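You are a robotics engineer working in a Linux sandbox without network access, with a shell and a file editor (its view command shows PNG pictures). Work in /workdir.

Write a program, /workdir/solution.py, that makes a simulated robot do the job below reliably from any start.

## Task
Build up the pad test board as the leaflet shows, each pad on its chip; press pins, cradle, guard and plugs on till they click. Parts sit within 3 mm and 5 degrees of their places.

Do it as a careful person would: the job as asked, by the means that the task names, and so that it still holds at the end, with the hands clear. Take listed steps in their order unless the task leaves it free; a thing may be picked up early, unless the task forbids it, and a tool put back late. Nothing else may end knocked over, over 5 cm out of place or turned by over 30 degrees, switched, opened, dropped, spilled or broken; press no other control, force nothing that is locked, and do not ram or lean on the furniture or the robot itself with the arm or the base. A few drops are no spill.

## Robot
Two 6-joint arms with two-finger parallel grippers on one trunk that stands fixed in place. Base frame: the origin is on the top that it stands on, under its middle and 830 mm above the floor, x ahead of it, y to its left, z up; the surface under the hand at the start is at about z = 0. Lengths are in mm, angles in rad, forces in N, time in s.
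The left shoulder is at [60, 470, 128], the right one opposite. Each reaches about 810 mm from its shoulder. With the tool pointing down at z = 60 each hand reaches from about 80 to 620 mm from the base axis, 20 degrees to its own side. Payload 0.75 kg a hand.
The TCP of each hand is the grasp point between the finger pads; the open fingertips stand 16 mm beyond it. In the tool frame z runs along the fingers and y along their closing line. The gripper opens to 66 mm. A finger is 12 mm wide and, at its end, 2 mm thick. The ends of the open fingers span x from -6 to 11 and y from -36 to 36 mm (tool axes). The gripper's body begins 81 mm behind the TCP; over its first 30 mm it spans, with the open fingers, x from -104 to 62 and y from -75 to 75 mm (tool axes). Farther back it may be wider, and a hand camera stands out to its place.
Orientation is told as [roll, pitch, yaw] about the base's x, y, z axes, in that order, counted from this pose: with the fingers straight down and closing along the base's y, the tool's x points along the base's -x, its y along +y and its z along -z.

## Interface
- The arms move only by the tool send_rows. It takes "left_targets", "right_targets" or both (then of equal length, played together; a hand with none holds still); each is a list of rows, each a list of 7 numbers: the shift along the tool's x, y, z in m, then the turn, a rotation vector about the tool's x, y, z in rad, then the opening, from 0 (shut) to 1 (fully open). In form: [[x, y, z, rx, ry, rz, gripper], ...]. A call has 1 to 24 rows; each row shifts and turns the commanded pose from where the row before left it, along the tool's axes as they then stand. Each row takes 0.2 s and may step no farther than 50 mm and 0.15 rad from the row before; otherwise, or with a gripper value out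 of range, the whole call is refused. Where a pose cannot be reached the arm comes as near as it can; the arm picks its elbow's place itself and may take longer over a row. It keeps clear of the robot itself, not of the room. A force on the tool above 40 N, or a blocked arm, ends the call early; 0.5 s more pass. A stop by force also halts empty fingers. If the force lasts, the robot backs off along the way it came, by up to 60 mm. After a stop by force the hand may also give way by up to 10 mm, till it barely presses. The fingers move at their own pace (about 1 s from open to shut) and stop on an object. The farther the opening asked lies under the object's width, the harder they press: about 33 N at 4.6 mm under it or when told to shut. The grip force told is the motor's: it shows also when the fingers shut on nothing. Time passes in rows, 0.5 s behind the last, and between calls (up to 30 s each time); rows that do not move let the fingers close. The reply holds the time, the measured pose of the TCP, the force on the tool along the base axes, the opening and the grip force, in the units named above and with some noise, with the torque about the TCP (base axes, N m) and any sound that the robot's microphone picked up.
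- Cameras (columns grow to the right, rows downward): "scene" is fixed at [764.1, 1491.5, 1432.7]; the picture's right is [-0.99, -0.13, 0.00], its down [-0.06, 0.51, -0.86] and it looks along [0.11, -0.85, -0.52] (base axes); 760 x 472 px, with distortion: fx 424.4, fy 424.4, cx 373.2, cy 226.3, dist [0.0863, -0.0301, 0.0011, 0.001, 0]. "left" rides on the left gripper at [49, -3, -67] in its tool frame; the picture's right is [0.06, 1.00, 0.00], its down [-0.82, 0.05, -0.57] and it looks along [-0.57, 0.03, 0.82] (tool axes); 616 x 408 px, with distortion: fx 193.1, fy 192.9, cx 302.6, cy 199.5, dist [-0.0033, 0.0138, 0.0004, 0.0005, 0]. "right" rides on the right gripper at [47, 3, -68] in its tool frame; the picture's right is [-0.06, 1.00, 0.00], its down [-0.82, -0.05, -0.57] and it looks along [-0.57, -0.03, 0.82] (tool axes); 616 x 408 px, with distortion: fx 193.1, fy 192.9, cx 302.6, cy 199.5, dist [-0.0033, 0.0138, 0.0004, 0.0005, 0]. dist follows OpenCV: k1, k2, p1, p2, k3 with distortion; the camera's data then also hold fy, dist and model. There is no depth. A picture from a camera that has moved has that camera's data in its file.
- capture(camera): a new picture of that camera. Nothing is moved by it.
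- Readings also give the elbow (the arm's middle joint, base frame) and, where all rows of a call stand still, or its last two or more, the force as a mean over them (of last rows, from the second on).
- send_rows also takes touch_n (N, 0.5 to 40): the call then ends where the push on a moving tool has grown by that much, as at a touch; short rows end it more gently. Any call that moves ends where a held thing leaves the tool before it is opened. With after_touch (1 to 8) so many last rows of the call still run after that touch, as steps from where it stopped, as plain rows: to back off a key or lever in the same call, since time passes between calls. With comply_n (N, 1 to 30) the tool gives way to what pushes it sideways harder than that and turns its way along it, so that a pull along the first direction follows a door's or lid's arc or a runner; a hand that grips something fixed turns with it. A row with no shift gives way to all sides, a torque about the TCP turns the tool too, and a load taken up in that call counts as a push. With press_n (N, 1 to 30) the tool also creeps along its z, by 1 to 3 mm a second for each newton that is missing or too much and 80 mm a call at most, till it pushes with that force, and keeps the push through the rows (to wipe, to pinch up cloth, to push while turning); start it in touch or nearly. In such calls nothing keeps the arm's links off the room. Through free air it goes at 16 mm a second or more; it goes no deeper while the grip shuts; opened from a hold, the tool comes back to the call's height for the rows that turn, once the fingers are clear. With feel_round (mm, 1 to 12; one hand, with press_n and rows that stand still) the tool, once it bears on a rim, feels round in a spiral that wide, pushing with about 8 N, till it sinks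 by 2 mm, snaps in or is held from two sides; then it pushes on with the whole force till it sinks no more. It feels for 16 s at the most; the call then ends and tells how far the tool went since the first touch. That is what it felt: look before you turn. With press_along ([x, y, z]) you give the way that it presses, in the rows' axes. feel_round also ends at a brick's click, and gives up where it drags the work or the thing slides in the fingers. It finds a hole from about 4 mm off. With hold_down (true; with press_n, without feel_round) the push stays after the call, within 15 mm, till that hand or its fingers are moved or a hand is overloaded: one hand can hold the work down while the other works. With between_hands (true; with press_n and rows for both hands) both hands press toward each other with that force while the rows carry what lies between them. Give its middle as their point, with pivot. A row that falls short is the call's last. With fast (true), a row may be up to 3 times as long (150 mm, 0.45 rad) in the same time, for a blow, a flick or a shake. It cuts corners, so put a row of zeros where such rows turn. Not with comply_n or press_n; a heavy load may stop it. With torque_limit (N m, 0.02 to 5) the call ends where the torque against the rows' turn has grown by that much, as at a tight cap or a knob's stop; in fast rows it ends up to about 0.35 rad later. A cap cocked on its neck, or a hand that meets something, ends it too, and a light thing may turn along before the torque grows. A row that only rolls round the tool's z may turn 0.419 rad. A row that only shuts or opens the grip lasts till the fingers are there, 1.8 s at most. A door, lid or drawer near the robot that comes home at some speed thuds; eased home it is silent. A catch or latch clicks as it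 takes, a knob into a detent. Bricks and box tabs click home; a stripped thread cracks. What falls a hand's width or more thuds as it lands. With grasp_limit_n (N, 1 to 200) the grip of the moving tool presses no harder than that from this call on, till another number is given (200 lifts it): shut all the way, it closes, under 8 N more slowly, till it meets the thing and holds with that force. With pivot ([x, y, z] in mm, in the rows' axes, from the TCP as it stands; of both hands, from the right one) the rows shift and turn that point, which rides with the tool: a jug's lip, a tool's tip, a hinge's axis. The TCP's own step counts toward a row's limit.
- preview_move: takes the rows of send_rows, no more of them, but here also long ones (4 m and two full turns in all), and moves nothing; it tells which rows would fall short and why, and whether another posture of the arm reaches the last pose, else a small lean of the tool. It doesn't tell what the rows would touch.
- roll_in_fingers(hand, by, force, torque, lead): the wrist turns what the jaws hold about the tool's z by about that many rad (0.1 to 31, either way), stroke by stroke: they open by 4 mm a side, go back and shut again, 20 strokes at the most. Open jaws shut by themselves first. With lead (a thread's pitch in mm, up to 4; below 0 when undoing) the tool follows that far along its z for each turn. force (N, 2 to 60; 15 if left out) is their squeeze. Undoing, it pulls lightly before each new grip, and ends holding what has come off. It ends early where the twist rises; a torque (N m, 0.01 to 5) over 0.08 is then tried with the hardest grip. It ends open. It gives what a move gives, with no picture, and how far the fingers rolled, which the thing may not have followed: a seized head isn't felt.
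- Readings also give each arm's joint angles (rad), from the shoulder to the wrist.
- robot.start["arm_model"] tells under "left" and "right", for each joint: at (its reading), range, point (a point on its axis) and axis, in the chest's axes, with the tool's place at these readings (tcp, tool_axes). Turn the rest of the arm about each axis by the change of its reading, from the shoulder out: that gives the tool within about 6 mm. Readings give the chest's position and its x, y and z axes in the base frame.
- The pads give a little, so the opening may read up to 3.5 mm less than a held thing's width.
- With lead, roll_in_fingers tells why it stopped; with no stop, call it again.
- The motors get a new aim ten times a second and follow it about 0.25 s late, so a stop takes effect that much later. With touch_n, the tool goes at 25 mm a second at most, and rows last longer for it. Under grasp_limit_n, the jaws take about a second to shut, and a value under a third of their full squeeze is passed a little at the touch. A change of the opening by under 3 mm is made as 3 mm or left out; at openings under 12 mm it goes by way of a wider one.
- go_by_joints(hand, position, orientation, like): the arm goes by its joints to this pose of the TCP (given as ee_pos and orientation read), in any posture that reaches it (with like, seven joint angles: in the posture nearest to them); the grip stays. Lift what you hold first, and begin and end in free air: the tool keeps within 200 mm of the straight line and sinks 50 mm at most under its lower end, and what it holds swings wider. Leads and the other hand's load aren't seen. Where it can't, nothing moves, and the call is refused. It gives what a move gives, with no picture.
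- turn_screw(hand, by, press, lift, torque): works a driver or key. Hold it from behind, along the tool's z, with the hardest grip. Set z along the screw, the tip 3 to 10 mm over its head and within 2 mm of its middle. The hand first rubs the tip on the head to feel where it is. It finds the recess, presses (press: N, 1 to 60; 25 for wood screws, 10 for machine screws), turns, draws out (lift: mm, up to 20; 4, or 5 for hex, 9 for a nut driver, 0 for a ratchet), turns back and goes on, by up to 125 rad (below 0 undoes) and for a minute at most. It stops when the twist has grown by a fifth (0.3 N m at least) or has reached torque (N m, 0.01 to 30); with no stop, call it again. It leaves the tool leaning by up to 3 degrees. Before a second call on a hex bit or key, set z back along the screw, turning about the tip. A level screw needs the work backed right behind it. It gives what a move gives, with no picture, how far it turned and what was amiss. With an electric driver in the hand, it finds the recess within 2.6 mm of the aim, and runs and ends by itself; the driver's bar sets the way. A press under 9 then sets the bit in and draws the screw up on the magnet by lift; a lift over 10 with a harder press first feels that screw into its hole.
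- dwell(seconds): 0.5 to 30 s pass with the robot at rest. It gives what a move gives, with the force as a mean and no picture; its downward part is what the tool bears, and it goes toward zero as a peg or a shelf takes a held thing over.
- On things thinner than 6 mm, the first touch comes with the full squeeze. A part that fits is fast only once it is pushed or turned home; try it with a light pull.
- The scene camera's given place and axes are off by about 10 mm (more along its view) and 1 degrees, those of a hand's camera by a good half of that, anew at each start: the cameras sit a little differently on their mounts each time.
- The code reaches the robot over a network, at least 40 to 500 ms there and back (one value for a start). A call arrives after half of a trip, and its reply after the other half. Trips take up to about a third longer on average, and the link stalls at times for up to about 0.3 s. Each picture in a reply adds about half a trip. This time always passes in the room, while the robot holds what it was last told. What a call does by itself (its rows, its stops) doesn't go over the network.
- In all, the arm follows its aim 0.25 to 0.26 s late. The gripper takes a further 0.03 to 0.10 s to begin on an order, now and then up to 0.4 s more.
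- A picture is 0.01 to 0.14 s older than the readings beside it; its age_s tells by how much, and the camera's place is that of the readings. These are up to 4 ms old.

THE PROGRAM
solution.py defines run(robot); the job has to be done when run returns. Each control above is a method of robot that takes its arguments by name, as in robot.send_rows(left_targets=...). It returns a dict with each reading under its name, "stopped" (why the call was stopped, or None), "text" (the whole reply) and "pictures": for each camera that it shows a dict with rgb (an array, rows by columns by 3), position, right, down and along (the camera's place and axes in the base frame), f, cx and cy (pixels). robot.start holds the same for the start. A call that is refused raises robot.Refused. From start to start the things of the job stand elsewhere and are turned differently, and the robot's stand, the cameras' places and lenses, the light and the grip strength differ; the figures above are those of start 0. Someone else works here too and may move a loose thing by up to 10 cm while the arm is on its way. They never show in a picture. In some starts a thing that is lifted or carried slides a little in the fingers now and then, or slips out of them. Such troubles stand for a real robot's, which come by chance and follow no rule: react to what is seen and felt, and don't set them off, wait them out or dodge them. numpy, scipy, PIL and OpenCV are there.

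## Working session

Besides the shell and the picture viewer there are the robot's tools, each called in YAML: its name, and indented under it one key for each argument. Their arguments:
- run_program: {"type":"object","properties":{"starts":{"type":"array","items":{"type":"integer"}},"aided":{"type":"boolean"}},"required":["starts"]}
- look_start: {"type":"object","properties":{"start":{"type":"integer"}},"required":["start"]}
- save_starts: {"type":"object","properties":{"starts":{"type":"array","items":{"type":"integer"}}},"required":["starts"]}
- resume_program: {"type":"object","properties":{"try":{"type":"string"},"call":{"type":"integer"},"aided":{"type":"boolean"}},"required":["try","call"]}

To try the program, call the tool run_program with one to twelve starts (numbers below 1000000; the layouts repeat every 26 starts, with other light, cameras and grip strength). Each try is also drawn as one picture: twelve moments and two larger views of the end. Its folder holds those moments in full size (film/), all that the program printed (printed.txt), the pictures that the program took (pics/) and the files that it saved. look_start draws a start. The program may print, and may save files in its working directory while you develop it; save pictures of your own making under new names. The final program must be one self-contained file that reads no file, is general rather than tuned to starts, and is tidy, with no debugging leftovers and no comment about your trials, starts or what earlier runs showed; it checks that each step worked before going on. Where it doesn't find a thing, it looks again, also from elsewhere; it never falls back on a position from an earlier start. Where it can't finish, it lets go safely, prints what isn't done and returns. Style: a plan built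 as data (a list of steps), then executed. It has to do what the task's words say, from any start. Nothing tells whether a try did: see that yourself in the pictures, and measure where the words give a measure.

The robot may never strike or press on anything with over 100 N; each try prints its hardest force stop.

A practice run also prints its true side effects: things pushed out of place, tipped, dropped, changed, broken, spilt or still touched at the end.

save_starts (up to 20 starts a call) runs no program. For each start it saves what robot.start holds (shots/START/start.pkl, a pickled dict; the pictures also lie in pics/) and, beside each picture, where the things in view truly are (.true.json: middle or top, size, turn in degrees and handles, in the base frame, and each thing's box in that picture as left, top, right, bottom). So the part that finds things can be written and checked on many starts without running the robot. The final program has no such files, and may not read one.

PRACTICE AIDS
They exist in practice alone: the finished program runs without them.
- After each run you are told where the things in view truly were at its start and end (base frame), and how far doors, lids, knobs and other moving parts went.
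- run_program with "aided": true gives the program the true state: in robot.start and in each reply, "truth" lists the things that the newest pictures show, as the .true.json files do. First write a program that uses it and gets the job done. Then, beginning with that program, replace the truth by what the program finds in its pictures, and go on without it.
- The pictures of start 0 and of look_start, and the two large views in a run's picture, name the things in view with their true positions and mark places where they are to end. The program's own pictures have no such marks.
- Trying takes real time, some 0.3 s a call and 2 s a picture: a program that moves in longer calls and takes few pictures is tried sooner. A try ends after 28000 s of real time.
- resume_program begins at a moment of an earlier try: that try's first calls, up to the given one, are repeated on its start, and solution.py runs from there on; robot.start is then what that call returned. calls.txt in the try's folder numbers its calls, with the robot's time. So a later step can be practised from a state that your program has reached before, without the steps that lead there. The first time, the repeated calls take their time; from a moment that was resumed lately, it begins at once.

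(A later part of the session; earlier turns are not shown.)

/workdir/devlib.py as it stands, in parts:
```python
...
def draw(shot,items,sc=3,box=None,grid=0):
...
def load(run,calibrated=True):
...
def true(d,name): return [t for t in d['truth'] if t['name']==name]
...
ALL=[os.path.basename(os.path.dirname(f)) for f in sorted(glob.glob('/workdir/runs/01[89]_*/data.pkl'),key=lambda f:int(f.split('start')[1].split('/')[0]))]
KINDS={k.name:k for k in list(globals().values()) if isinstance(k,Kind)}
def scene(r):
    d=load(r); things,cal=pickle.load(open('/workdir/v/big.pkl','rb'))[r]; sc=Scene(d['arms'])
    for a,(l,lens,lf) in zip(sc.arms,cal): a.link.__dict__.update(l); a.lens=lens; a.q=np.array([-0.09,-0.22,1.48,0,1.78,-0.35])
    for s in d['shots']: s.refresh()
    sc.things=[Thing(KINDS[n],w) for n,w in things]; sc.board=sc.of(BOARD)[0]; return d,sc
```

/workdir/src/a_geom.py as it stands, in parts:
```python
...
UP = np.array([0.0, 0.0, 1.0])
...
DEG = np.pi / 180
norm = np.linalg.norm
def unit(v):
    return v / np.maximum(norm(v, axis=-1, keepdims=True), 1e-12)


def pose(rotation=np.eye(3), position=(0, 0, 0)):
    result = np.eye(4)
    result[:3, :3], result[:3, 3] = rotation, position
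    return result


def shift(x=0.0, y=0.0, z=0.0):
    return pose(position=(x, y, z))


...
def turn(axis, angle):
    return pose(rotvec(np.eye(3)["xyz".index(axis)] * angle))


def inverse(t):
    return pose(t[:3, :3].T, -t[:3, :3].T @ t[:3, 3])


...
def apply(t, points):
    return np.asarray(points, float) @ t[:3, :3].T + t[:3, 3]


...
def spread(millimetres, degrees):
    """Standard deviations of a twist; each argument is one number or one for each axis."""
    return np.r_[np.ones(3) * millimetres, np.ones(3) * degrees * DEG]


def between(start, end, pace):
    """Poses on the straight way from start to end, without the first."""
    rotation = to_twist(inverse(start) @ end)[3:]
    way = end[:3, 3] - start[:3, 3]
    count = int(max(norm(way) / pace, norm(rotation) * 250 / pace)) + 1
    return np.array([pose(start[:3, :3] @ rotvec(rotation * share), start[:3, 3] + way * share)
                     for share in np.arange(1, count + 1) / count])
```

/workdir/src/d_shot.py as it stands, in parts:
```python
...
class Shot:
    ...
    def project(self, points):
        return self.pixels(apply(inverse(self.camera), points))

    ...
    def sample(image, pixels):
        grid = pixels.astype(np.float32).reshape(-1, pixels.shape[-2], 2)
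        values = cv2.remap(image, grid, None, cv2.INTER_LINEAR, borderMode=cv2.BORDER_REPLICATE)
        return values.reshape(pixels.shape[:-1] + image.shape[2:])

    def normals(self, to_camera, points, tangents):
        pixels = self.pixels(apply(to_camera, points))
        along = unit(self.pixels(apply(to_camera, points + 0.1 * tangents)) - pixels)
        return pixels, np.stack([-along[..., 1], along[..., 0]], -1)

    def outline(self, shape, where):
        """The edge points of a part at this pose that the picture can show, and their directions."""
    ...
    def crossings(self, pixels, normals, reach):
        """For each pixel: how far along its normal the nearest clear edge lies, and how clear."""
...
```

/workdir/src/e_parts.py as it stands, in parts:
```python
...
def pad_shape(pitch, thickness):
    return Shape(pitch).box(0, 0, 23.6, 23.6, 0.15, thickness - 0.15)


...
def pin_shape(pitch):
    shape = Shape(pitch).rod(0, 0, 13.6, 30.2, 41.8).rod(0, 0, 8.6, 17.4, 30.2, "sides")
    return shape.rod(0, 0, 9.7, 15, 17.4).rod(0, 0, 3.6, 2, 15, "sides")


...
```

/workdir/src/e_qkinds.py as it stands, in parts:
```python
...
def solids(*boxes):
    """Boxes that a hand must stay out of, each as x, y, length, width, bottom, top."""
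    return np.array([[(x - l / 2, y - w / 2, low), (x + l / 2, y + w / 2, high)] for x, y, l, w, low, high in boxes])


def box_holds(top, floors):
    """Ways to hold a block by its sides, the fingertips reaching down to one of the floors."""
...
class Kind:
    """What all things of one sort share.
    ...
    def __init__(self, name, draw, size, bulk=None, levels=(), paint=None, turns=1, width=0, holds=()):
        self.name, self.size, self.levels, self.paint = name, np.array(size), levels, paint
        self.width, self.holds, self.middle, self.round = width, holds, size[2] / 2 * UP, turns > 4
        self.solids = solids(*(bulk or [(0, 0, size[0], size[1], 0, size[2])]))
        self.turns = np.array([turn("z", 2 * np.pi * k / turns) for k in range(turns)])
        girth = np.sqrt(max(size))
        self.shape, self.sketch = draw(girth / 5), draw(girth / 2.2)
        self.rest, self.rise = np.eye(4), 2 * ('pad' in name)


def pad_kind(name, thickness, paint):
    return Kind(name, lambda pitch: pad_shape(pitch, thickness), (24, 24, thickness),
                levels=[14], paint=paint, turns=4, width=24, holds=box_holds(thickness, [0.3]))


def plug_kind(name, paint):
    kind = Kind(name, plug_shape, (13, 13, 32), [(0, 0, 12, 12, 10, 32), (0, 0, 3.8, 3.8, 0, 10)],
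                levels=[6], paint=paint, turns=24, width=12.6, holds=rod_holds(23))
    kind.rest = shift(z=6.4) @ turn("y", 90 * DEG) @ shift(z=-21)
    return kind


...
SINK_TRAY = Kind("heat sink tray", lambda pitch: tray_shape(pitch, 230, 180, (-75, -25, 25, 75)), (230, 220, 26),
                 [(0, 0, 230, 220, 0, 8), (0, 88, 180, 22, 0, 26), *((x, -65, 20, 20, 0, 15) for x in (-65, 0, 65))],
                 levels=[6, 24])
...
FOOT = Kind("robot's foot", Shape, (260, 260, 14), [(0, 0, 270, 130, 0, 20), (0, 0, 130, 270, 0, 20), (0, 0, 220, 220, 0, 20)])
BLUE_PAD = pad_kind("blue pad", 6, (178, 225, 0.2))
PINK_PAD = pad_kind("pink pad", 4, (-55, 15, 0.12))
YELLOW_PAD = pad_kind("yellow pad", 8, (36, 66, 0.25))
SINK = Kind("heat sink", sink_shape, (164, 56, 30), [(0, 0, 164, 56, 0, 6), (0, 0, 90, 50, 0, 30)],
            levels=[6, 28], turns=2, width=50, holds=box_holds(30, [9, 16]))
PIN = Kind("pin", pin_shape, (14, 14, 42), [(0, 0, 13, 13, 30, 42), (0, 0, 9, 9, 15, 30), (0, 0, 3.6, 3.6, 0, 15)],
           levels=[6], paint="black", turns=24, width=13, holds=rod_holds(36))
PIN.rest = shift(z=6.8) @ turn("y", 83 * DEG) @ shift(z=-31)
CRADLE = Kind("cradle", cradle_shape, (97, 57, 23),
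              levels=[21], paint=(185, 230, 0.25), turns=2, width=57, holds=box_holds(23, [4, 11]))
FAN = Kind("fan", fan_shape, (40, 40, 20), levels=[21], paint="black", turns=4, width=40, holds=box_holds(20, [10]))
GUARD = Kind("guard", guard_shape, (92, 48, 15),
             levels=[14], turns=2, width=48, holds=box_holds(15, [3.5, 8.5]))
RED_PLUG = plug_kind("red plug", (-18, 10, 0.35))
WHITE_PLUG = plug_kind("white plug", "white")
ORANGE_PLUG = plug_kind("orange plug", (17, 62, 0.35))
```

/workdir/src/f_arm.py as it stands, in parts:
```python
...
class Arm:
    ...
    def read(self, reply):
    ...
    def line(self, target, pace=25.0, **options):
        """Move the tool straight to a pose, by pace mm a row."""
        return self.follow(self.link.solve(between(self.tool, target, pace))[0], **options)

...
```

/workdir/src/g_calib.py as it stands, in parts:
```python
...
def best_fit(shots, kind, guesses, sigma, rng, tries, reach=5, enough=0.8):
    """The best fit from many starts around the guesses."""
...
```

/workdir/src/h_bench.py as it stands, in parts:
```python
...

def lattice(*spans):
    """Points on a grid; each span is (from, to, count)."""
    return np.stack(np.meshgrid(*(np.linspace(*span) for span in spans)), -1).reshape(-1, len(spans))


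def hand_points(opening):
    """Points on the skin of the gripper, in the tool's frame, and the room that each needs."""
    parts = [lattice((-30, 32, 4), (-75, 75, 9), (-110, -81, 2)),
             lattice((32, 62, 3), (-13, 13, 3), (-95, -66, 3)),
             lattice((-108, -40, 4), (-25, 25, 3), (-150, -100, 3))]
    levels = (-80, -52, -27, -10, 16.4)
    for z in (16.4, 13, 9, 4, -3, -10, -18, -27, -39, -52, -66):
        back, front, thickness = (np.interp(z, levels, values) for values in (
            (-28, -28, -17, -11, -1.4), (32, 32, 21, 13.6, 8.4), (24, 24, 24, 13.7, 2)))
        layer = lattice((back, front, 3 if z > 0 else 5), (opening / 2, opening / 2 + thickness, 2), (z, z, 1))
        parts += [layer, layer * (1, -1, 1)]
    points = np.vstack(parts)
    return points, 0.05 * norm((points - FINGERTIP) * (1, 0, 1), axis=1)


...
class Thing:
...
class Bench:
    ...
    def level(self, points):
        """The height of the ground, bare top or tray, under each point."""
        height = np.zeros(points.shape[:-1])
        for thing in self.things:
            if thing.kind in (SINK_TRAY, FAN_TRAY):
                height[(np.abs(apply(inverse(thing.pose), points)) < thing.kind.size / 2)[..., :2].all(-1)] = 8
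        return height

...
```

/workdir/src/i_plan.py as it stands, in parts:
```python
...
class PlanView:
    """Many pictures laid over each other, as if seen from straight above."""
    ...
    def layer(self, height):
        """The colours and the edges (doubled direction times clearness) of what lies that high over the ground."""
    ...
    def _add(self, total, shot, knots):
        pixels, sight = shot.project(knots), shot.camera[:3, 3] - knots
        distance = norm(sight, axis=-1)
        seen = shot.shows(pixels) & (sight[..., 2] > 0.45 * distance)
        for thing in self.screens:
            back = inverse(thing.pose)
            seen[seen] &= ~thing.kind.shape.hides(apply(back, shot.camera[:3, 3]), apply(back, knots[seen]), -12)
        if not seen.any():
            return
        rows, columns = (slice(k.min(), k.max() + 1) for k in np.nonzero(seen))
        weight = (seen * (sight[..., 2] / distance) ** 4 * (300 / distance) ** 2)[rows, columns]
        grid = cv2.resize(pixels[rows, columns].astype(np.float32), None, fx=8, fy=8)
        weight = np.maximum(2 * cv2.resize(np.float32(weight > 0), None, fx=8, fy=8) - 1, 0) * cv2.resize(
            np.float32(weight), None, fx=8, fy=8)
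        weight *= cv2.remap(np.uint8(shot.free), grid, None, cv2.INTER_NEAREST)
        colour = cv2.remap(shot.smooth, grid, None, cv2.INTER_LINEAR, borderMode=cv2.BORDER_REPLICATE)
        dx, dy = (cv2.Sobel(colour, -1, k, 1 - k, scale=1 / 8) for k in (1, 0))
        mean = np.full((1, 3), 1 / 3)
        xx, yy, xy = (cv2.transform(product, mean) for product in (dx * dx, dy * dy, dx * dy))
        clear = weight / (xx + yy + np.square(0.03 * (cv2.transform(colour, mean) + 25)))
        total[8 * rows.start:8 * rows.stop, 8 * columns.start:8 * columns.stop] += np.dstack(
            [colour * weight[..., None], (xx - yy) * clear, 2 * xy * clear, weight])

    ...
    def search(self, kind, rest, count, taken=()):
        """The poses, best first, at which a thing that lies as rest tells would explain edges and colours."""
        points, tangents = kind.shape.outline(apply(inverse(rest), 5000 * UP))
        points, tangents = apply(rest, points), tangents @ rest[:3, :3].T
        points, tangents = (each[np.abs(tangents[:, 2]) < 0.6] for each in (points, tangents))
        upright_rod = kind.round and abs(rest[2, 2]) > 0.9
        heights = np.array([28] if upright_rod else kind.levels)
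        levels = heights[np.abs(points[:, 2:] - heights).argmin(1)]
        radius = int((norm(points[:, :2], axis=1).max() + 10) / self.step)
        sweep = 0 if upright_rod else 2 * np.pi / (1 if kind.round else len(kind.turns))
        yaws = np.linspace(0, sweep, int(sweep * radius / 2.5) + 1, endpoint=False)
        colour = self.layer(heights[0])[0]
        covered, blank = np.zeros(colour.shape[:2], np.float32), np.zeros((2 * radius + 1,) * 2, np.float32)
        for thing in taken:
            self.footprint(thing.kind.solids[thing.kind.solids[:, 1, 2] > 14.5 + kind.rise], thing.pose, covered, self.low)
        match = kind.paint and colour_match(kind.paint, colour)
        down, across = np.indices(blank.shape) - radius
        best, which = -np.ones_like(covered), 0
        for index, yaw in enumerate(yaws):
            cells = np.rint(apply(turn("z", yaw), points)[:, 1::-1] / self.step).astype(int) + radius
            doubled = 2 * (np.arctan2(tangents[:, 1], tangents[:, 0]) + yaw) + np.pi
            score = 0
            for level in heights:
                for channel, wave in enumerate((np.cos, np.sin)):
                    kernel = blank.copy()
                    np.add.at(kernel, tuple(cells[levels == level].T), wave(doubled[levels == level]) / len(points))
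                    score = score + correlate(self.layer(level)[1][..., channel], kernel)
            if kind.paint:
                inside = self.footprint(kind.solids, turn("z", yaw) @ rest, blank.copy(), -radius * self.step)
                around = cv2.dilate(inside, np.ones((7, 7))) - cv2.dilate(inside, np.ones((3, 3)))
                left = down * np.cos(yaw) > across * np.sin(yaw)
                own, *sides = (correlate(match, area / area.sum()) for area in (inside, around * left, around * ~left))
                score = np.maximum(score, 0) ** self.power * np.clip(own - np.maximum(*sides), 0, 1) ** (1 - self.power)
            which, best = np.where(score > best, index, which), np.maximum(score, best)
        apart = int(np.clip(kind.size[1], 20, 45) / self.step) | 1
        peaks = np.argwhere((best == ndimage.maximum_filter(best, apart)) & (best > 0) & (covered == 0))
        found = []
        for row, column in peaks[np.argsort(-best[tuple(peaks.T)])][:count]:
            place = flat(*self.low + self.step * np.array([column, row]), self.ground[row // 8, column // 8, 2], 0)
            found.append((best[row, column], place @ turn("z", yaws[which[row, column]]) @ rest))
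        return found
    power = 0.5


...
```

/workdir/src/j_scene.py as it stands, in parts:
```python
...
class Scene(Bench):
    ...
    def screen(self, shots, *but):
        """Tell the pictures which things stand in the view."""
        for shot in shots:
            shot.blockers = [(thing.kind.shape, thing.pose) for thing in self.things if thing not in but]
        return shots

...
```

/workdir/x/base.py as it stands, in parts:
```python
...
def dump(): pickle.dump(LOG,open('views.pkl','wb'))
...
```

```bash
cd /workdir; python - <<'E'
s=open('src/e_qkinds.py').read()
s=s.replace("        self.rest, self.rise = np.eye(4), 2 * ('pad' in name)\n","        self.rests, self.rise = [np.eye(4)], 0\n")
s=s.replace('''    return Kind(name, lambda pitch: pad_shape(pitch, thickness), (24, 24, thickness),
                levels=[14], paint=paint, turns=4, width=24, holds=box_holds(thickness, [0.3]))
''','''    kind = Kind(name, lambda pitch: pad_shape(pitch, thickness), (24, 24, thickness),
                levels=[14], paint=paint, turns=4, width=24, holds=box_holds(thickness, [0.3]))
    kind.rests, kind.rise = [np.eye(4), shift(z=8)], 2
    return kind
''')
s=s.replace('''    kind.rest = shift(z=6.4) @ turn("y", 90 * DEG) @ shift(z=-21)''','''    kind.rests = [shift(z=6.4) @ turn("y", 90 * DEG) @ shift(z=-21), shift(z=32) @ turn("y", np.pi)]''')
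s=s.replace('''PIN.rest = shift(z=6.8) @ turn("y", 83 * DEG) @ shift(z=-31)''','''PIN.rests = [shift(z=6.8) @ turn("y", 83 * DEG) @ shift(z=-36) , shift(z=42) @ turn("y", np.pi)]''')
open('src/e_qkinds.py','w').write(s)
s=open('src/j_scene.py').read()
s+='''
    def spot(self, plan, kind, count):
        """Poses, best first, at which the plan view suggests a part of this kind."""
        found = [each for rest in kind.rests for each in plan.search(kind, rest, count, self.things)]
        return [where for _, where in sorted(found, key=lambda pair: -pair[0])]

    def examine(self, shots, kind, guess):
        """The best fit of a loose part near the guess, and how sure it is, from 0 to 1."""
        middle = shift(*kind.middle)
        guesses = [guess]
        if kind.round and abs(guess[2, 2]) < 0.9:
            guesses += [guess @ middle @ turn("y", 25 * DEG) @ inverse(middle),
                        guess @ shift(z=kind.size[2] + 8) @ turn("x", np.pi)]
        fit = best_fit(shots, kind, guesses, spread(4, 9), self.rng, 4, 5)
        return fit, fit.score * min(1, fit.count / 30)
'''
open('src/j_scene.py','w').write(s)
E
cat > p3.py <<'E'
from devlib import *
from multiprocessing import Pool
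cv2.setNumThreads(1)
import time
TN={'heat sink':[SINK],'fan cradle':[CRADLE],'fan guard':[GUARD],'cooling fan':[FAN],'push pin':[PIN],'gap pad':[BLUE_PAD,PINK_PAD,YELLOW_PAD],'sensor plug':[RED_PLUG,WHITE_PLUG,ORANGE_PLUG]}
def one(r):
    d,sc=scene(r); t0=time.time(); out=[]; A=d['shots']
    sc.things+=[Thing(FOOT,shift(*a.link.stand[:2,3],0)) for a in sc.arms]; base=list(sc.things)
    for name,kinds in TN.items():
      found=[]
      for i,s in enumerate(A):
        if s.tag!=name: continue
        S=[s]+([A[i+1]] if i+1<len(A) and A[i+1].tag==name+' 2' else []); sc.screen(S)
        t=[t for t in true(d,name) if norm(t['centre']-s.at)<1][0]
        R=90+kinds[0].size[0]/2; plan=PlanView(S,s.at[:2]-R,s.at[:2]+R,1.5 if R<120 else 2,sc)
        for k in kinds:
            if 'pad' in name and k.size[2]!=t['size'][2]: continue
            res=[]
            for g in sc.spot(plan,k,3)[:5]:
                f,m=sc.examine(S,k,g); c=apply(f.pose,k.middle)
                res.append(dict(m=m,score=f.score,count=f.count,pose=f.pose,guess=g,err=c-s.at,anyerr=min(norm(c-u['centre']) for u in true(d,name)),tilt=np.arccos(f.pose[2,2])/DEG))
            out.append(dict(run=r,name=name,kind=k.name,i=i,n=len(S),t=t,res=res))
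            good=[x for x in res if norm(x['err'])<14]
            if good and 'plug' not in name and 'pin' not in name: found.append(Thing(k,max(good,key=lambda x:x['m'])['pose']))
      sc.things+=found
    print(r,f'{time.time()-t0:.0f}s',end=' ',flush=True)
    return out
if __name__=='__main__': pickle.dump(sum(Pool(2).map(one,ALL,1),[]),open('v/close.pkl','wb'))
E
cat > t.py <<'E'
from devlib import *
O=pickle.load(open('v/close.pkl','rb'))
for k in dict.fromkeys(o['kind'] for o in O):
    T=[];F=[];bad=[]
    for o in O:
        if o['kind']!=k: continue
        g=[x for x in o['res'] if norm(x['err'])<14]; f=[x['m'] for x in o['res'] if x['anyerr']>16]
        if g:
            b=max(g,key=lambda x:x['m']); T.append(b['m'])
            if abs(b['tilt']-o['t']['tilt'])>5 and 'plug' not in k: bad.append(f"{o['run'][9:]}:{o['i']} tilt {b['tilt']:.0f}/{o['t']['tilt']} m{b['m']:.2f}")
        elif 'plug' not in k: bad.append(f"{o['run'][9:]}:{o['i']} MISS t{o['t']['tilt']}")
        F+=f
    print(k,len(T),'true',np.percentile(T,[0,5,25,50,100]),'false',np.percentile(F or [0],[50,75,95,100]),bad)
E
OMP_NUM_THREADS=1 python p3.py; echo; python t.py
```

```text
018_start0 13s 019_start1 14s 019_start4 13s 019_start2 14s 019_start7 13s 019_start5 14s 019_start9 12s 019_start8 13s 019_start10 15s 019_start11 16s 019_start12 13s 018_start13 14s 018_start15 13s 018_start14 15s 018_start19 13s 018_start17 15s 018_start20 14s 018_start21 14s 018_start23 14s 018_start24 14s 018_start25 16s 019_start32 16s 018_start42 21s 
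heat sink 23 true [0.58 0.62 0.74 0.81 0.91] false [0.19 0.24 0.39 0.62] ['17:58 tilt 6/0 m0.62']
cradle 22 true [0.4  0.76 0.82 0.86 0.92] false [0.28 0.43 0.53 0.59] ['4:51 MISS t0']
guard 22 true [0.54 0.64 0.86 0.9  0.96] false [0.14 0.19 0.28 0.63] ['10:52 tilt 2/9 m0.54', '17:52 MISS t7']
fan 44 true [0.66 0.69 0.73 0.76 0.83] false [0.15 0.23 0.31 0.67] ['20:52 MISS t0', '24:46 MISS t0']
pin 72 true [0.33 0.47 0.58 0.69 0.79] false [0.34 0.44 0.53 0.7 ] ['0:58 MISS t0', '0:69 tilt 102/114 m0.61', '1:54 MISS t82', '2:52 tilt 105/83 m0.54', '4:38 tilt 89/82 m0.52', '4:57 tilt 88/82 m0.50', '4:67 tilt 113/83 m0.48', '7:38 tilt 113/95 m0.58', '7:52 tilt 102/83 m0.33', '8:54 MISS t83', '8:57 MISS t82', '9:38 MISS t83', '9:42 MISS t95', '10:55 MISS t82', '10:59 tilt 179/95 m0.51', '11:64 MISS t0', '12:52 MISS t83', '12:64 tilt 89/82 m0.58', '13:66 tilt 109/72 m0.49', '13:68 MISS t105', '20:68 MISS t72', '21:56 MISS t82', '21:58 MISS t0', '23:38 MISS t83', '23:58 MISS t82', '24:60 tilt 105/82 m0.55', '32:54 MISS t91', '32:56 MISS t83', '32:58 tilt 89/95 m0.56', '42:56 MISS t83', '42:64 MISS t0']
pink pad 23 true [0.72 0.75 0.87 0.89 0.94] false [0.15 0.22 0.44 0.71] ['14:40 tilt 6/0 m0.90', '20:70 tilt 6/0 m0.86']
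blue pad 22 true [0.78 0.8  0.84 0.86 0.92] false [0.26 0.33 0.42 0.94] ['5:68 tilt 5/0 m0.84', '7:42 MISS t0', '23:68 tilt 7/0 m0.80', '24:62 tilt 5/0 m0.90']
yellow pad 23 true [0.83 0.84 0.86 0.88 0.93] false [0.24 0.39 0.56 0.93] ['11:56 tilt 6/0 m0.83', '14:44 tilt 6/0 m0.93', '15:61 tilt 9/0 m0.92', '17:62 tilt 9/0 m0.84', '19:42 tilt 9/0 m0.93', '21:64 tilt 6/0 m0.88']
red plug 46 true [0.21 0.32 0.73 0.8  0.89] false [0.23 0.34 0.52 0.81] []
white plug 22 true [0.22 0.61 0.73 0.77 0.87] false [0.29 0.44 0.64 0.94] []
orange plug 35 true [0.22 0.43 0.76 0.8  0.88] false [0.2  0.33 0.55 0.83] []
```

```bash
cd /workdir; cat > t.py <<'E'
from devlib import *
import sys
O=pickle.load(open('v/close.pkl','rb')); ims=[]; last=None
for a in sys.argv[1:]:
    n,i=a.split(':'); o=[o for o in O if o['run'][9:]==n and o['i']==int(i)][0]
    if n!=last: d,sc=scene(o['run']); last=n
    s=d['shots'][o['i']]; k=KINDS[o['kind']]; c=s.project(s.at); R=45
    box=(int(c[0])-R,int(c[1])-R,int(c[0])+R,int(c[1])+R)
    if box[1]<0: box=(box[0],0,box[2],2*R)
    items=[(k.shape,x['pose']) for x in sorted(o['res'],key=lambda x:norm(x['err']))[:1]]
    im=draw(s,items,3,box); im=np.uint8(255*(im/255.)**.7).copy(); x=min(o['res'],key=lambda x:norm(x['err'])) if o['res'] else None
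    cv2.putText(im,a+(f" m{x['m']:.2f} e{np.rint(x['err'])}" if x else ''),(3,14),0,.45,(255,255,0)); ims.append(cv2.resize(im,(270,270)))
while len(ims)%5: ims.append(ims[0]*0)
cv2.imwrite('v/a.png',np.vstack([np.hstack(ims[i:i+5]) for i in range(0,len(ims),5)])[...,::-1])
E
OMP_NUM_THREADS=1 python t.py 1:54 2:52 4:67 7:52 8:54 8:57 9:38 9:42 10:55 12:52 13:66 13:68 20:68 21:56 23:38 23:58 32:54 32:56 42:56 20:52
```

```text
(no output)
```

View /workdir/v/a.png

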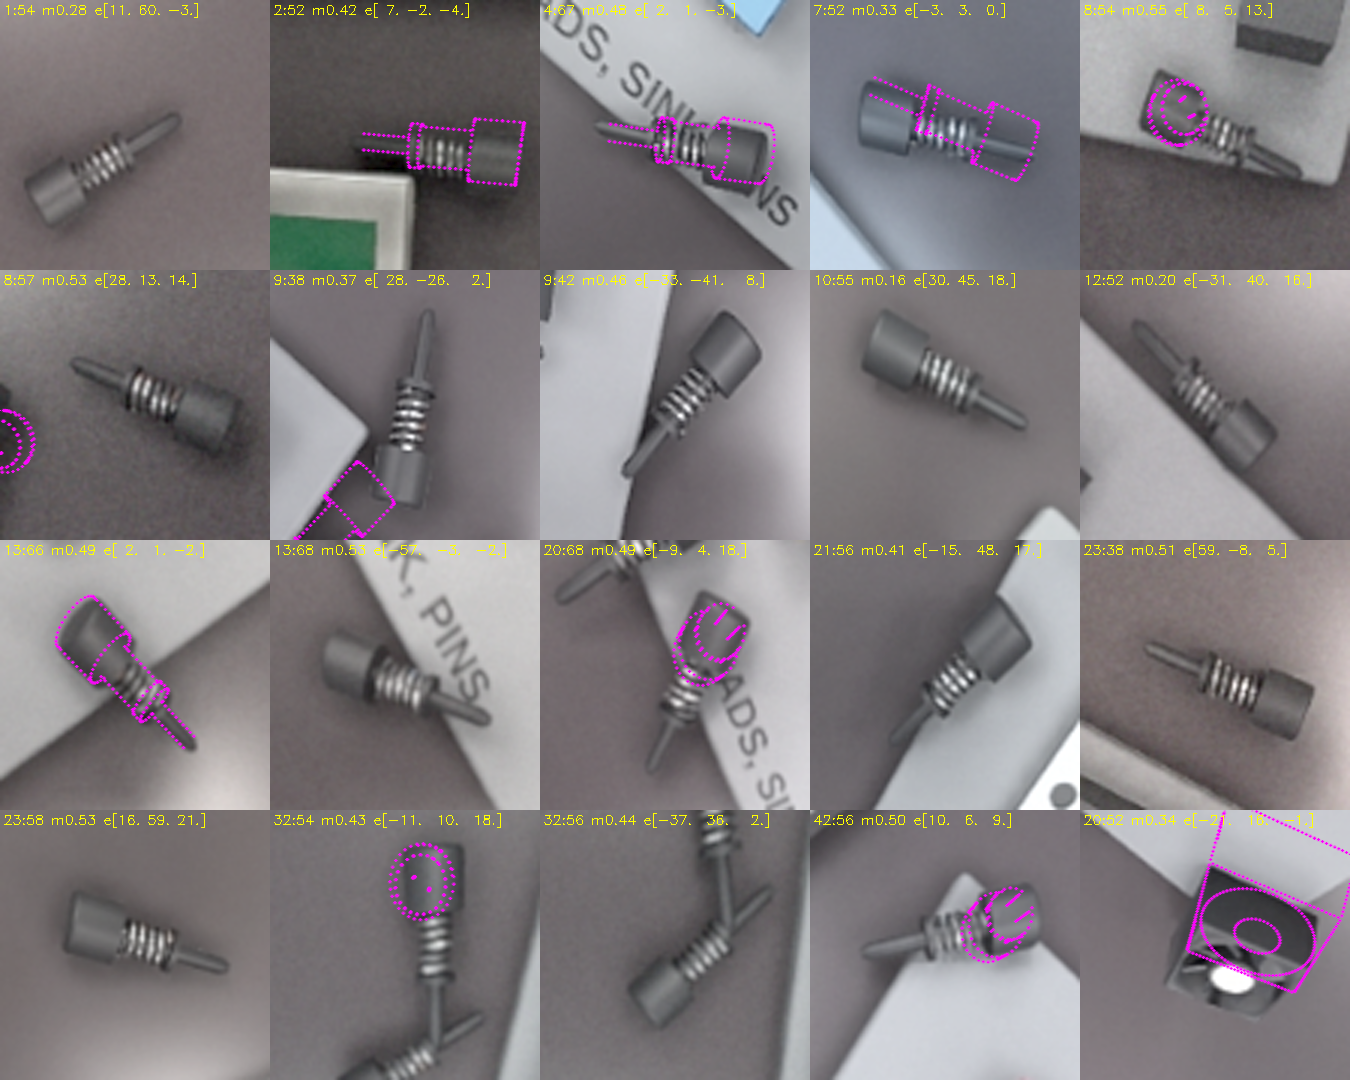

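```bash
cd /workdir; python - <<'E'
s=open('src/j_scene.py').read()
i=s.index("    def examine")
s=s[:i]+'''    def rested(self, kind, where):
        """The pose near where in which a part's middle lies lowest on the uneven ground."""
        centre = apply(where, kind.middle)
        tilts = Rotation.from_rotvec(lattice((-32, 32, 17), (-32, 32, 17), (0, 0, 1)), degrees=True).as_matrix()
        points = (apply(where, kind.skin) - centre) @ np.swapaxes(tilts, 1, 2)
        heights = (self.level(points + centre) - points[..., 2]).max(1)
        best = np.argmin(heights + 3 * (1 - tilts[:, 2, 2]))
        return pose(tilts[best], (*centre[:2], heights[best])) @ shift(*-centre) @ where

    def examine(self, shots, kind, guess):
        """The best fit of a loose part near the guess, and how sure it is, from 0 to 1."""
        guesses = [guess, self.rested(kind, guess)]
        fit = best_fit(shots, kind, guesses, spread(3, 8), self.rng, 5, 4)
        return fit, fit.score * min(1, fit.count / 30)
'''
open('src/j_scene.py','w').write(s)
s=open('src/e_qkinds.py').read()
s=s.replace("        self.rests, self.rise = [np.eye(4)], 0\n","""        self.rests, self.rise, self.pattern = [np.eye(4)], 0, self.shape
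        self.skin = np.vstack([lattice(*((a, b, int((b - a) / girth) + 2) for a, b in box.T)) for box in self.solids[:9]])
""")
s=s.replace(''' , shift(z=42) @ turn("y", np.pi)]''',''', shift(z=42) @ turn("y", np.pi)]
PIN.pattern = pin_shape(1.3)
for coil in np.arange(18.5, 30, 1.5):
    PIN.pattern.line((-4.5, -3, coil), (-4.5, 3, coil))''')
open('src/e_qkinds.py','w').write(s)
a=open('src/h_bench.py').read(); i=a.index('def lattice'); j=a.index('def hand_points'); lat=a[i:j]; open('src/h_bench.py','w').write(a[:i]+a[j:])
a=open('src/a_geom.py').read(); a=a.replace('def between',lat+'def between'); open('src/a_geom.py','w').write(a)
s=open('src/i_plan.py').read()
s=s.replace("kind.shape.outline(apply(inverse(rest)","kind.pattern.outline(apply(inverse(rest)")
s=s.replace("score = np.maximum(score, 0) ** self.power * np.clip(own - np.maximum(*sides), 0, 1) ** (1 - self.power)","score = score * np.sqrt(np.clip(own - np.maximum(*sides) + self.floor, 0, 1))").replace("    power = 0.5","    floor = 0.4")
open('src/i_plan.py','w').write(s)
E
cat > t.py <<'E'
from devlib import *
from multiprocessing import Pool
cv2.setNumThreads(1)
O=pickle.load(open('v/close.pkl','rb'))
def one(r):
    d,sc=scene(r); A=d['shots']; sc.things+=[Thing(FOOT,shift(*a.link.stand[:2,3],0)) for a in sc.arms]; out=[]
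    for o in O:
        if o['run']==r and o['name'] not in('push pin','sensor plug'):
            g=[x for x in o['res'] if norm(x['err'])<14]
            if g: sc.things.append(Thing(KINDS[o['kind']],max(g,key=lambda x:x['m'])['pose']))
    for o in O:
        if o['run']!=r or o['kind']!='pin' or o['t']['tilt']<5: continue
        S=A[o['i']:o['i']+o['n']]; at=S[0].at; row=[]
        for step in(1.2,1.7):
          plan=PlanView(S,at[:2]-110,at[:2]+110,step,sc)
          for fl in(0.15,0.4,5):
            plan.floor=fl; c=plan.search(PIN,PIN.rests[0],8,sc.things)
            e=[min(norm(apply(w,PIN.middle)[:2]-u['centre'][:2]) for u in true(d,'push pin')) for s,w in c]
            T=max([s for s,w in c if norm(apply(w,PIN.middle)[:2]-at[:2])<11],default=0); F=max([s for (s,w),x in zip(c,e) if x>25],default=0); row+=[T,F]
        out.append(row)
    return out
if __name__=='__main__':
    R=np.array(sum(Pool(2).map(one,ALL,1),[]))
    for k in range(6): T,F=R[:,2*k],R[:,2*k+1]; print(np.percentile(T,[0,5,10,25,50]),np.percentile(F,[50,75,95,100]),(T>F).mean())
E
OMP_NUM_THREADS=1 python t.py
```

```text
[0.   0.   0.   0.1  0.17] [0.14 0.16 0.23 0.4 ] 0.5287356321839081
[0.   0.   0.   0.12 0.19] [0.17 0.21 0.29 0.4 ] 0.5057471264367817
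[0.   0.   0.   0.   0.28] [0.3  0.33 0.35 0.4 ] 0.40229885057471265
[0.   0.   0.   0.12 0.17] [0.16 0.18 0.26 0.4 ] 0.5057471264367817
[0.   0.   0.   0.15 0.21] [0.19 0.24 0.31 0.4 ] 0.5172413793103449
[0.   0.   0.   0.   0.29] [0.32 0.34 0.37 0.38] 0.45977011494252873
```

```bash
cd /workdir; cat > t.py <<'E'
from devlib import *
import sys
O=pickle.load(open('v/close.pkl','rb')); ims=[]
for a in sys.argv[1:]:
    n,i=a.split(':'); o=[o for o in O if o['run'][9:]==n and o['i']==int(i)][0]
    d,sc=scene(o['run']); S=d['shots'][o['i']:o['i']+o['n']]; at=S[0].at
    plan=PlanView(S,at[:2]-45,at[:2]+45,1.2,sc); col,e=plan.layer(6)
    hsv=np.dstack([np.arctan2(e[...,1],e[...,0])%(2*np.pi)/DEG,np.ones(e.shape[:2]),norm(e,axis=2)]).astype(np.float32)
    A=cv2.resize(np.uint8(col),None,fx=4,fy=4,interpolation=cv2.INTER_CUBIC)[:300,:300].copy(); B=cv2.resize(np.uint8(255*cv2.cvtColor(hsv,cv2.COLOR_HSV2RGB)),None,fx=4,fy=4,interpolation=0)[:300,:300].copy()
    for s,w in plan.search(PIN,PIN.rests[0],1,sc.things):
        p=apply(w,PIN.pattern.outline(apply(inverse(w),w[:3,3]+5000*UP))[0])
        for u in (p[:,:2]-plan.low)/1.2*4+1.5: cv2.circle(A,tuple(np.int32(u)),1,(255,0,255),-1)
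        cv2.putText(A,f'{s:.2f}',(3,14),0,.5,(255,255,0))
    ims.append(np.vstack([A,B]))
cv2.imwrite('v/a.png',np.hstack(ims)[...,::-1])
E
OMP_NUM_THREADS=1 python t.py 1:54 8:57 10:55 23:58
```

```text
(no output)
```

View /workdir/v/a.png

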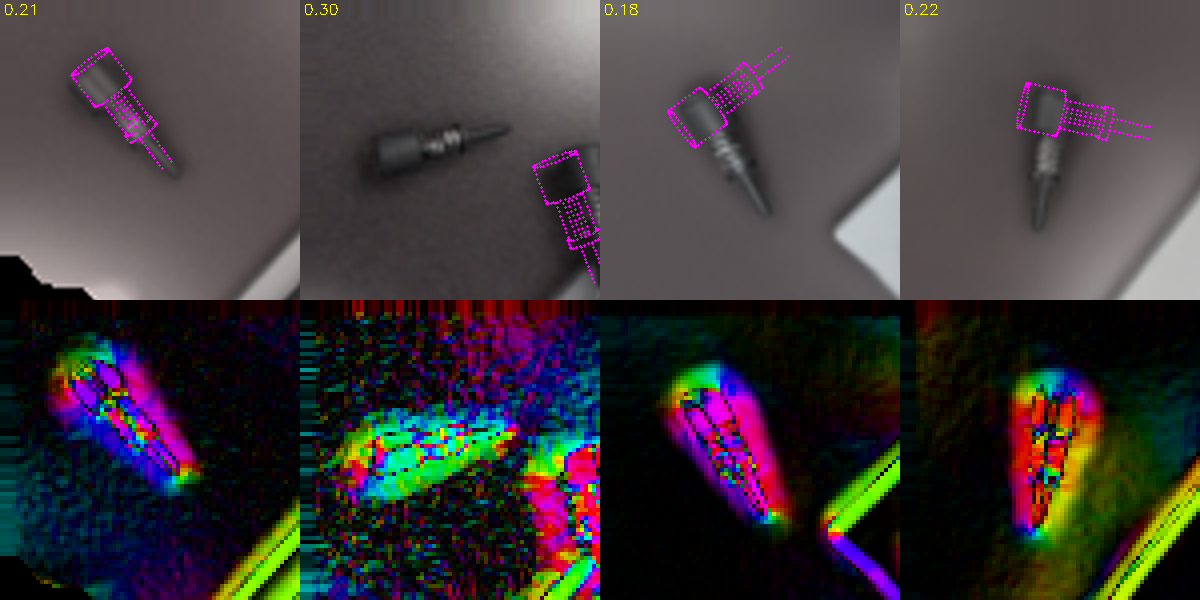

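```bash
cd /workdir; python - <<'E'
s=open('src/e_qkinds.py').read()
i=s.index("PIN.pattern = pin"); j=s.index("CRADLE = Kind")
s=s[:i]+s[j:]
s=s.replace("self.rests, self.rise, self.pattern = [np.eye(4)], 0, self.shape","self.rests, self.rise = [np.eye(4)], 0").replace('turn("y", 83 * DEG) @ shift(z=-36)','turn("y", 83 * DEG) @ shift(z=-26)').replace("PIN.rests = [shift(z=6.8)","PIN.rests = [shift(z=5.6)")
open('src/e_qkinds.py','w').write(s)
s=open('src/i_plan.py').read()
s=s.replace("kind.pattern.outline","kind.shape.outline")
s=s.replace("""        down, across =""","""        if kind.paint == "black":
            match = cv2.dilate(match, np.ones((int(self.er / self.step) | 1,) * 2))
        near, far = (cv2.getStructuringElement(cv2.MORPH_ELLIPSE, (int(2 * mm / self.step) | 1,) * 2) for mm in self.ring)
        down, across =""")
s=s.replace("cv2.dilate(inside, np.ones((7, 7))) - cv2.dilate(inside, np.ones((3, 3)))","cv2.dilate(inside, far) - cv2.dilate(inside, near)").replace(".max() + 10) / self.step",".max() + 14) / self.step")
s=s.replace("np.square(0.03 *","np.square(self.th *")
s=s.replace("    floor = 0.4","    floor = 0.1; th = 0.03; er = 5; ring = (6, 10)")
open('src/i_plan.py','w').write(s)
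E
cat > p4.py <<'E'
from devlib import *
from multiprocessing import Pool
cv2.setNumThreads(1)
O=pickle.load(open('v/close.pkl','rb'))
V=[dict(),dict(th=.06),dict(er=1),dict(er=7,ring=(8,12)),dict(ring=(4,8)),dict(floor=0),dict(floor=.4)]
def one(r):
    d,sc=scene(r); A=d['shots']; sc.things+=[Thing(FOOT,shift(*a.link.stand[:2,3],0)) for a in sc.arms]; out=[]; out2=[]
    for o in O:
        if o['run']==r and o['name'] not in('push pin','sensor plug'):
            g=[x for x in o['res'] if norm(x['err'])<14]
            if g: sc.things.append(Thing(KINDS[o['kind']],max(g,key=lambda x:x['m'])['pose']))
    def ev(S,c0,R,step,ats):
        rows=[[] for a in ats]
        for v in V:
            plan=PlanView(S,c0-R,c0+R,step,sc); plan.__dict__.update(v); c=plan.search(PIN,PIN.rests[0],12,sc.things)
            e=[min(norm(apply(w,PIN.middle)[:2]-u['centre'][:2]) for u in true(d,'push pin')) for s,w in c]
            for row,at in zip(rows,ats): row+=[max([s for s,w in c if norm(apply(w,PIN.middle)[:2]-at[:2])<13],default=0),max([s for (s,w),x in zip(c,e) if x>25],default=0)]
        return rows
    for o in O:
        if o['run']!=r or o['kind']!='pin' or o['t']['tilt']<5: continue
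        S=A[o['i']:o['i']+o['n']]; at=S[0].at; out+=ev(S,at[:2],110,1.4,[at])
    out2=ev([s for s in A if s.tag in('survey','board','fan board','heat sink board')],sc.of(SINK_TRAY)[0].pose[:2,3],230,2,[np.array(t['centre']) for t in true(d,'push pin') if t['tilt']>5])
    return out,out2
if __name__=='__main__':
    Z=Pool(2).map(one,ALL,1)
    for j in(0,1):
      R=np.array(sum([z[j] for z in Z],[]))
      for k,v in enumerate(V): T,F=R[:,2*k],R[:,2*k+1]; print(np.percentile(T,[0,5,10,25,50]),np.percentile(F,[50,75,95,100]),round((T>F).mean(),2),v)
E
OMP_NUM_THREADS=1 python p4.py
```

```text
[0.26 0.32 0.36 0.4  0.44] [0.27 0.32 0.44 0.54] 0.94 {}
[0.21 0.27 0.29 0.33 0.38] [0.23 0.28 0.39 0.46] 0.94 {'th': 0.06}
[0.   0.26 0.29 0.34 0.38] [0.26 0.3  0.45 0.54] 0.89 {'er': 1}
[0.29 0.35 0.37 0.42 0.45] [0.28 0.33 0.44 0.52] 0.94 {'er': 7, 'ring': (8, 12)}
[0.   0.27 0.32 0.36 0.42] [0.28 0.32 0.42 0.54] 0.91 {'ring': (4, 8)}
[0.   0.29 0.33 0.39 0.42] [0.26 0.31 0.45 0.54] 0.91 {'floor': 0}
[0.32 0.38 0.4  0.43 0.46] [0.31 0.35 0.46 0.55] 0.94 {'floor': 0.4}
[0.   0.18 0.22 0.27 0.33] [0.22 0.24 0.29 0.3 ] 0.86 {}
[0.   0.16 0.19 0.23 0.29] [0.18 0.19 0.24 0.25] 0.88 {'th': 0.06}
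[0.   0.17 0.2  0.25 0.29] [0.2  0.21 0.25 0.31] 0.86 {'er': 1}
[0.   0.2  0.23 0.28 0.34] [0.22 0.25 0.29 0.31] 0.89 {'er': 7, 'ring': (8, 12)}
[0.   0.19 0.22 0.27 0.31] [0.22 0.24 0.28 0.29] 0.89 {'ring': (4, 8)}
[0.   0.06 0.2  0.26 0.31] [0.2  0.22 0.27 0.28] 0.86 {'floor': 0}
[0.   0.22 0.25 0.3  0.36] [0.28 0.31 0.33 0.34] 0.81 {'floor': 0.4}
```

```bash
cd /workdir; python - <<'E'
s=open('src/i_plan.py').read()
s=s.replace("int(self.er / self.step)","int(7 / self.step)").replace("in self.ring)","in ((8, 12) if kind.paint == 'black' else (3, 8)))").replace("self.th *","0.04 *").replace("+ self.floor,","+ 0.15,").replace("    floor = 0.1; th = 0.03; er = 5; ring = (6, 10)\n","")
open('src/i_plan.py','w').write(s)
s=open('src/j_scene.py').read()
s=s.replace('''        guesses = [guess, self.rested(kind, guess)]
''','''        guesses = [guess]
        if kind.round and abs(guess[2, 2]) < 0.9:
            guesses.append(guess @ shift(z=kind.size[2] + 6) @ turn("x", np.pi))
        guesses += [self.rested(kind, each) for each in guesses]
''')
open('src/j_scene.py','w').write(s)
E
cat > t3.py <<'E'
from devlib import *
O=pickle.load(open('v/close.pkl','rb'))
for k in dict.fromkeys(o['kind'] for o in O):
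    T=[];F=[];bad=[]
    for o in O:
        if o['kind']!=k: continue
        g=[x for x in o['res'] if norm(x['err'])<14]; f=[x['m'] for x in o['res'] if x['anyerr']>16]
        if g:
            b=max(g,key=lambda x:x['m']); T.append(b['m'])
            if abs(b['tilt']-o['t']['tilt'])>(9 if 'pad' in k else 5) and ('plug' not in k or b['m']>.6): bad.append(f"{o['run'][9:]}:{o['i']} tilt {b['tilt']:.0f}/{o['t']['tilt']} m{b['m']:.2f}")
        elif 'plug' not in k: bad.append(f"{o['run'][9:]}:{o['i']} MISS t{o['t']['tilt']}")
        F+=f
    print(k,len(T),'true',np.percentile(T,[0,5,25,50,100]),'false',np.percentile(F or [0],[50,75,95,100]),bad)
E
OMP_NUM_THREADS=1 python p3.py >/dev/null; echo; python t3.py
```

```text
heat sink 23 true [0.68 0.72 0.76 0.82 0.91] false [0.18 0.24 0.31 0.42] []
cradle 23 true [0.41 0.76 0.81 0.86 0.92] false [0.43 0.47 0.58 0.64] ['20:50 tilt 12/0 m0.41']
guard 22 true [0.75 0.75 0.83 0.9  0.96] false [0.14 0.19 0.25 0.31] ['17:52 MISS t7']
fan 46 true [0.67 0.69 0.73 0.76 0.84] false [0.16 0.24 0.37 0.6 ] []
pin 86 true [0.36 0.45 0.55 0.67 0.79] false [0.35 0.44 0.54 0.63] ['0:58 MISS t0', '0:69 tilt 106/114 m0.56', '2:52 tilt 96/83 m0.49', '5:54 tilt 88/82 m0.44', '8:58 tilt 81/96 m0.55', '9:38 MISS t83', '10:57 tilt 81/95 m0.38', '10:59 tilt 172/95 m0.46', '11:64 MISS t0', '13:68 tilt 175/105 m0.51', '14:52 tilt 91/82 m0.59', '15:59 tilt 105/112 m0.67', '20:68 tilt 60/72 m0.36', '21:58 MISS t0', '25:70 tilt 176/112 m0.51', '32:58 tilt 89/95 m0.54', '42:64 MISS t0']
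pink pad 23 true [0.72 0.75 0.87 0.89 0.94] false [0.22 0.4  0.52 0.54] []
blue pad 23 true [0.78 0.8  0.82 0.86 0.92] false [0.2  0.31 0.51 0.64] []
yellow pad 23 true [0.83 0.84 0.86 0.88 0.93] false [0.53 0.55 0.67 0.8 ] ['11:56 tilt 10/0 m0.86']
red plug 68 true [0.53 0.67 0.76 0.8  0.89] false [0.37 0.49 0.65 0.8 ] ['1:44 tilt 85/90 m0.82', '4:49 tilt 97/90 m0.79', '5:38 tilt 51/127 m0.82', '19:54 tilt 91/99 m0.73', '19:66 tilt 78/90 m0.64', '32:46 tilt 85/90 m0.77', '42:38 tilt 96/90 m0.82']
white plug 22 true [0.18 0.61 0.73 0.77 0.87] false [0.31 0.45 0.65 0.88] ['1:44 tilt 85/90 m0.82', '4:49 tilt 97/90 m0.79', '14:70 tilt 84/90 m0.77', '19:66 tilt 79/90 m0.64', '25:46 tilt 101/90 m0.61', '42:38 tilt 96/90 m0.82']
orange plug 67 true [0.61 0.69 0.76 0.8  0.89] false [0.36 0.48 0.65 0.88] ['1:44 tilt 85/90 m0.82', '4:49 tilt 97/90 m0.79', '5:38 tilt 51/127 m0.82', '19:54 tilt 92/99 m0.73', '19:66 tilt 79/90 m0.64', '25:46 tilt 100/90 m0.61', '42:38 tilt 96/90 m0.82']/workdir/p3.py:21: RuntimeWarning: invalid value encountered in arccos
  res.append(dict(m=m,score=f.score,count=f.count,pose=f.pose,guess=g,err=c-s.at,anyerr=min(norm(c-u['centre']) for u in true(d,name)),tilt=np.arccos(f.pose[2,2])/DEG))
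```

```bash
cd /workdir; cat > t.py <<'E'
from devlib import *
O=pickle.load(open('v/close.pkl','rb')); acc={}; last=None; ST={}
for o in O:
    if o['kind'] not in('pin','red plug'): continue
    g=[x for x in o['res'] if norm(x['err'])<14 and x['m']>.64 and abs(x['tilt']-o['t']['tilt'])<6]
    if not g: continue
    if o['run']!=last: d,sc=scene(o['run']); last=o['run']
    w=max(g,key=lambda x:x['m'])['pose']; k=KINDS[o['kind']]
    for s in d['shots'][o['i']:o['i']+o['n']]:
        eye=s.camera[:3,3]; ax=w[:3,2]; v=unit(eye-apply(w,k.middle))
        if abs(v@ax)>.2: continue
        side=unit(np.cross(ax,v)); z,y=np.meshgrid(np.arange(-8,52,.1),np.arange(-14,14,.1))
        im=s.sample(s.rgb.astype(np.float32),s.project(w[:3,3]+z[...,None]*ax+y[...,None]*side)).mean(2)
        acc.setdefault(k.name,[]).append(im/np.median(im[[0,-1]]))
        p,t=k.shape.outline(apply(inverse(w),eye)); px,n=s.normals(inverse(s.camera)@w,p,t); off,st=s.crossings(px,n,1.5)
        for a,b,c,e in zip(p,t,off,st):
            key=(k.name,'side' if abs(b[2])>.5 else 'ring',round(a[2]/3)*3 if abs(b[2])>.5 else round(a[2],1)); ST.setdefault(key,[]).append((c*(1 if abs(b[2])>.5 else np.sign(n[0]@n[0])),e,np.clip((e-.015)/.05,0,1)*np.exp(-.5*(c/.7)**2)))
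ims=[]
for k,a in acc.items():
    m=np.median(a,0); im=np.uint8(np.clip(m*150,0,255)); im=np.dstack([im]*3).copy(); print(k,len(a))
    for z in range(0,45,5): cv2.line(im,((z+8)*10,0),((z+8)*10,12),(0,255,255)); cv2.putText(im,str(z),((z+8)*10-6,26),0,.4,(0,255,255))
    for y in range(-10,11,5): cv2.line(im,(0,(y+14)*10),(12,(y+14)*10),(0,255,255))
    ims.append(im)
cv2.imwrite('v/a.png',np.hstack(ims))
for k in sorted(ST): a=np.array(ST[k]); print(k,len(a),np.median(a,0)[:2],a[:,2].mean().round(2))
E
OMP_NUM_THREADS=1 python t.py | grep -v "red plug', 'side"
```

```text
pin 44
red plug 72
('pin', 'ring', np.float64(15.0)) 734 [-0.07  0.13] 0.71
('pin', 'ring', np.float64(17.4)) 747 [0.13 0.14] 0.5
('pin', 'ring', np.float64(30.2)) 1027 [0.05 0.15] 0.75
('pin', 'ring', np.float64(41.8)) 1056 [-0.1  0.2] 0.75
('pin', 'side', 3) 176 [0.12 0.24] 0.81
('pin', 'side', 6) 176 [0.22 0.23] 0.79
('pin', 'side', 9) 264 [0.27 0.22] 0.73
('pin', 'side', 12) 176 [0.3  0.22] 0.7
('pin', 'side', 15) 176 [0.13 0.17] 0.73
('pin', 'side', 18) 88 [-0.75  0.15] 0.44
('pin', 'side', 21) 264 [-0.62  0.12] 0.51
('pin', 'side', 24) 176 [-0.56  0.12] 0.51
('pin', 'side', 27) 176 [-0.78  0.13] 0.48
('pin', 'side', 30) 176 [-0.02  0.16] 0.63
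('pin', 'side', 33) 176 [0.12 0.26] 0.89
('pin', 'side', 36) 176 [0.11 0.26] 0.92
('pin', 'side', 39) 176 [0.09 0.28] 0.94
('pin', 'side', 42) 88 [-0.04  0.26] 0.95
('red plug', 'ring', np.float64(10.2)) 1968 [0.08 0.14] 0.82
('red plug', 'ring', np.float64(31.7)) 1707 [-0.04  0.13] 0.75
```

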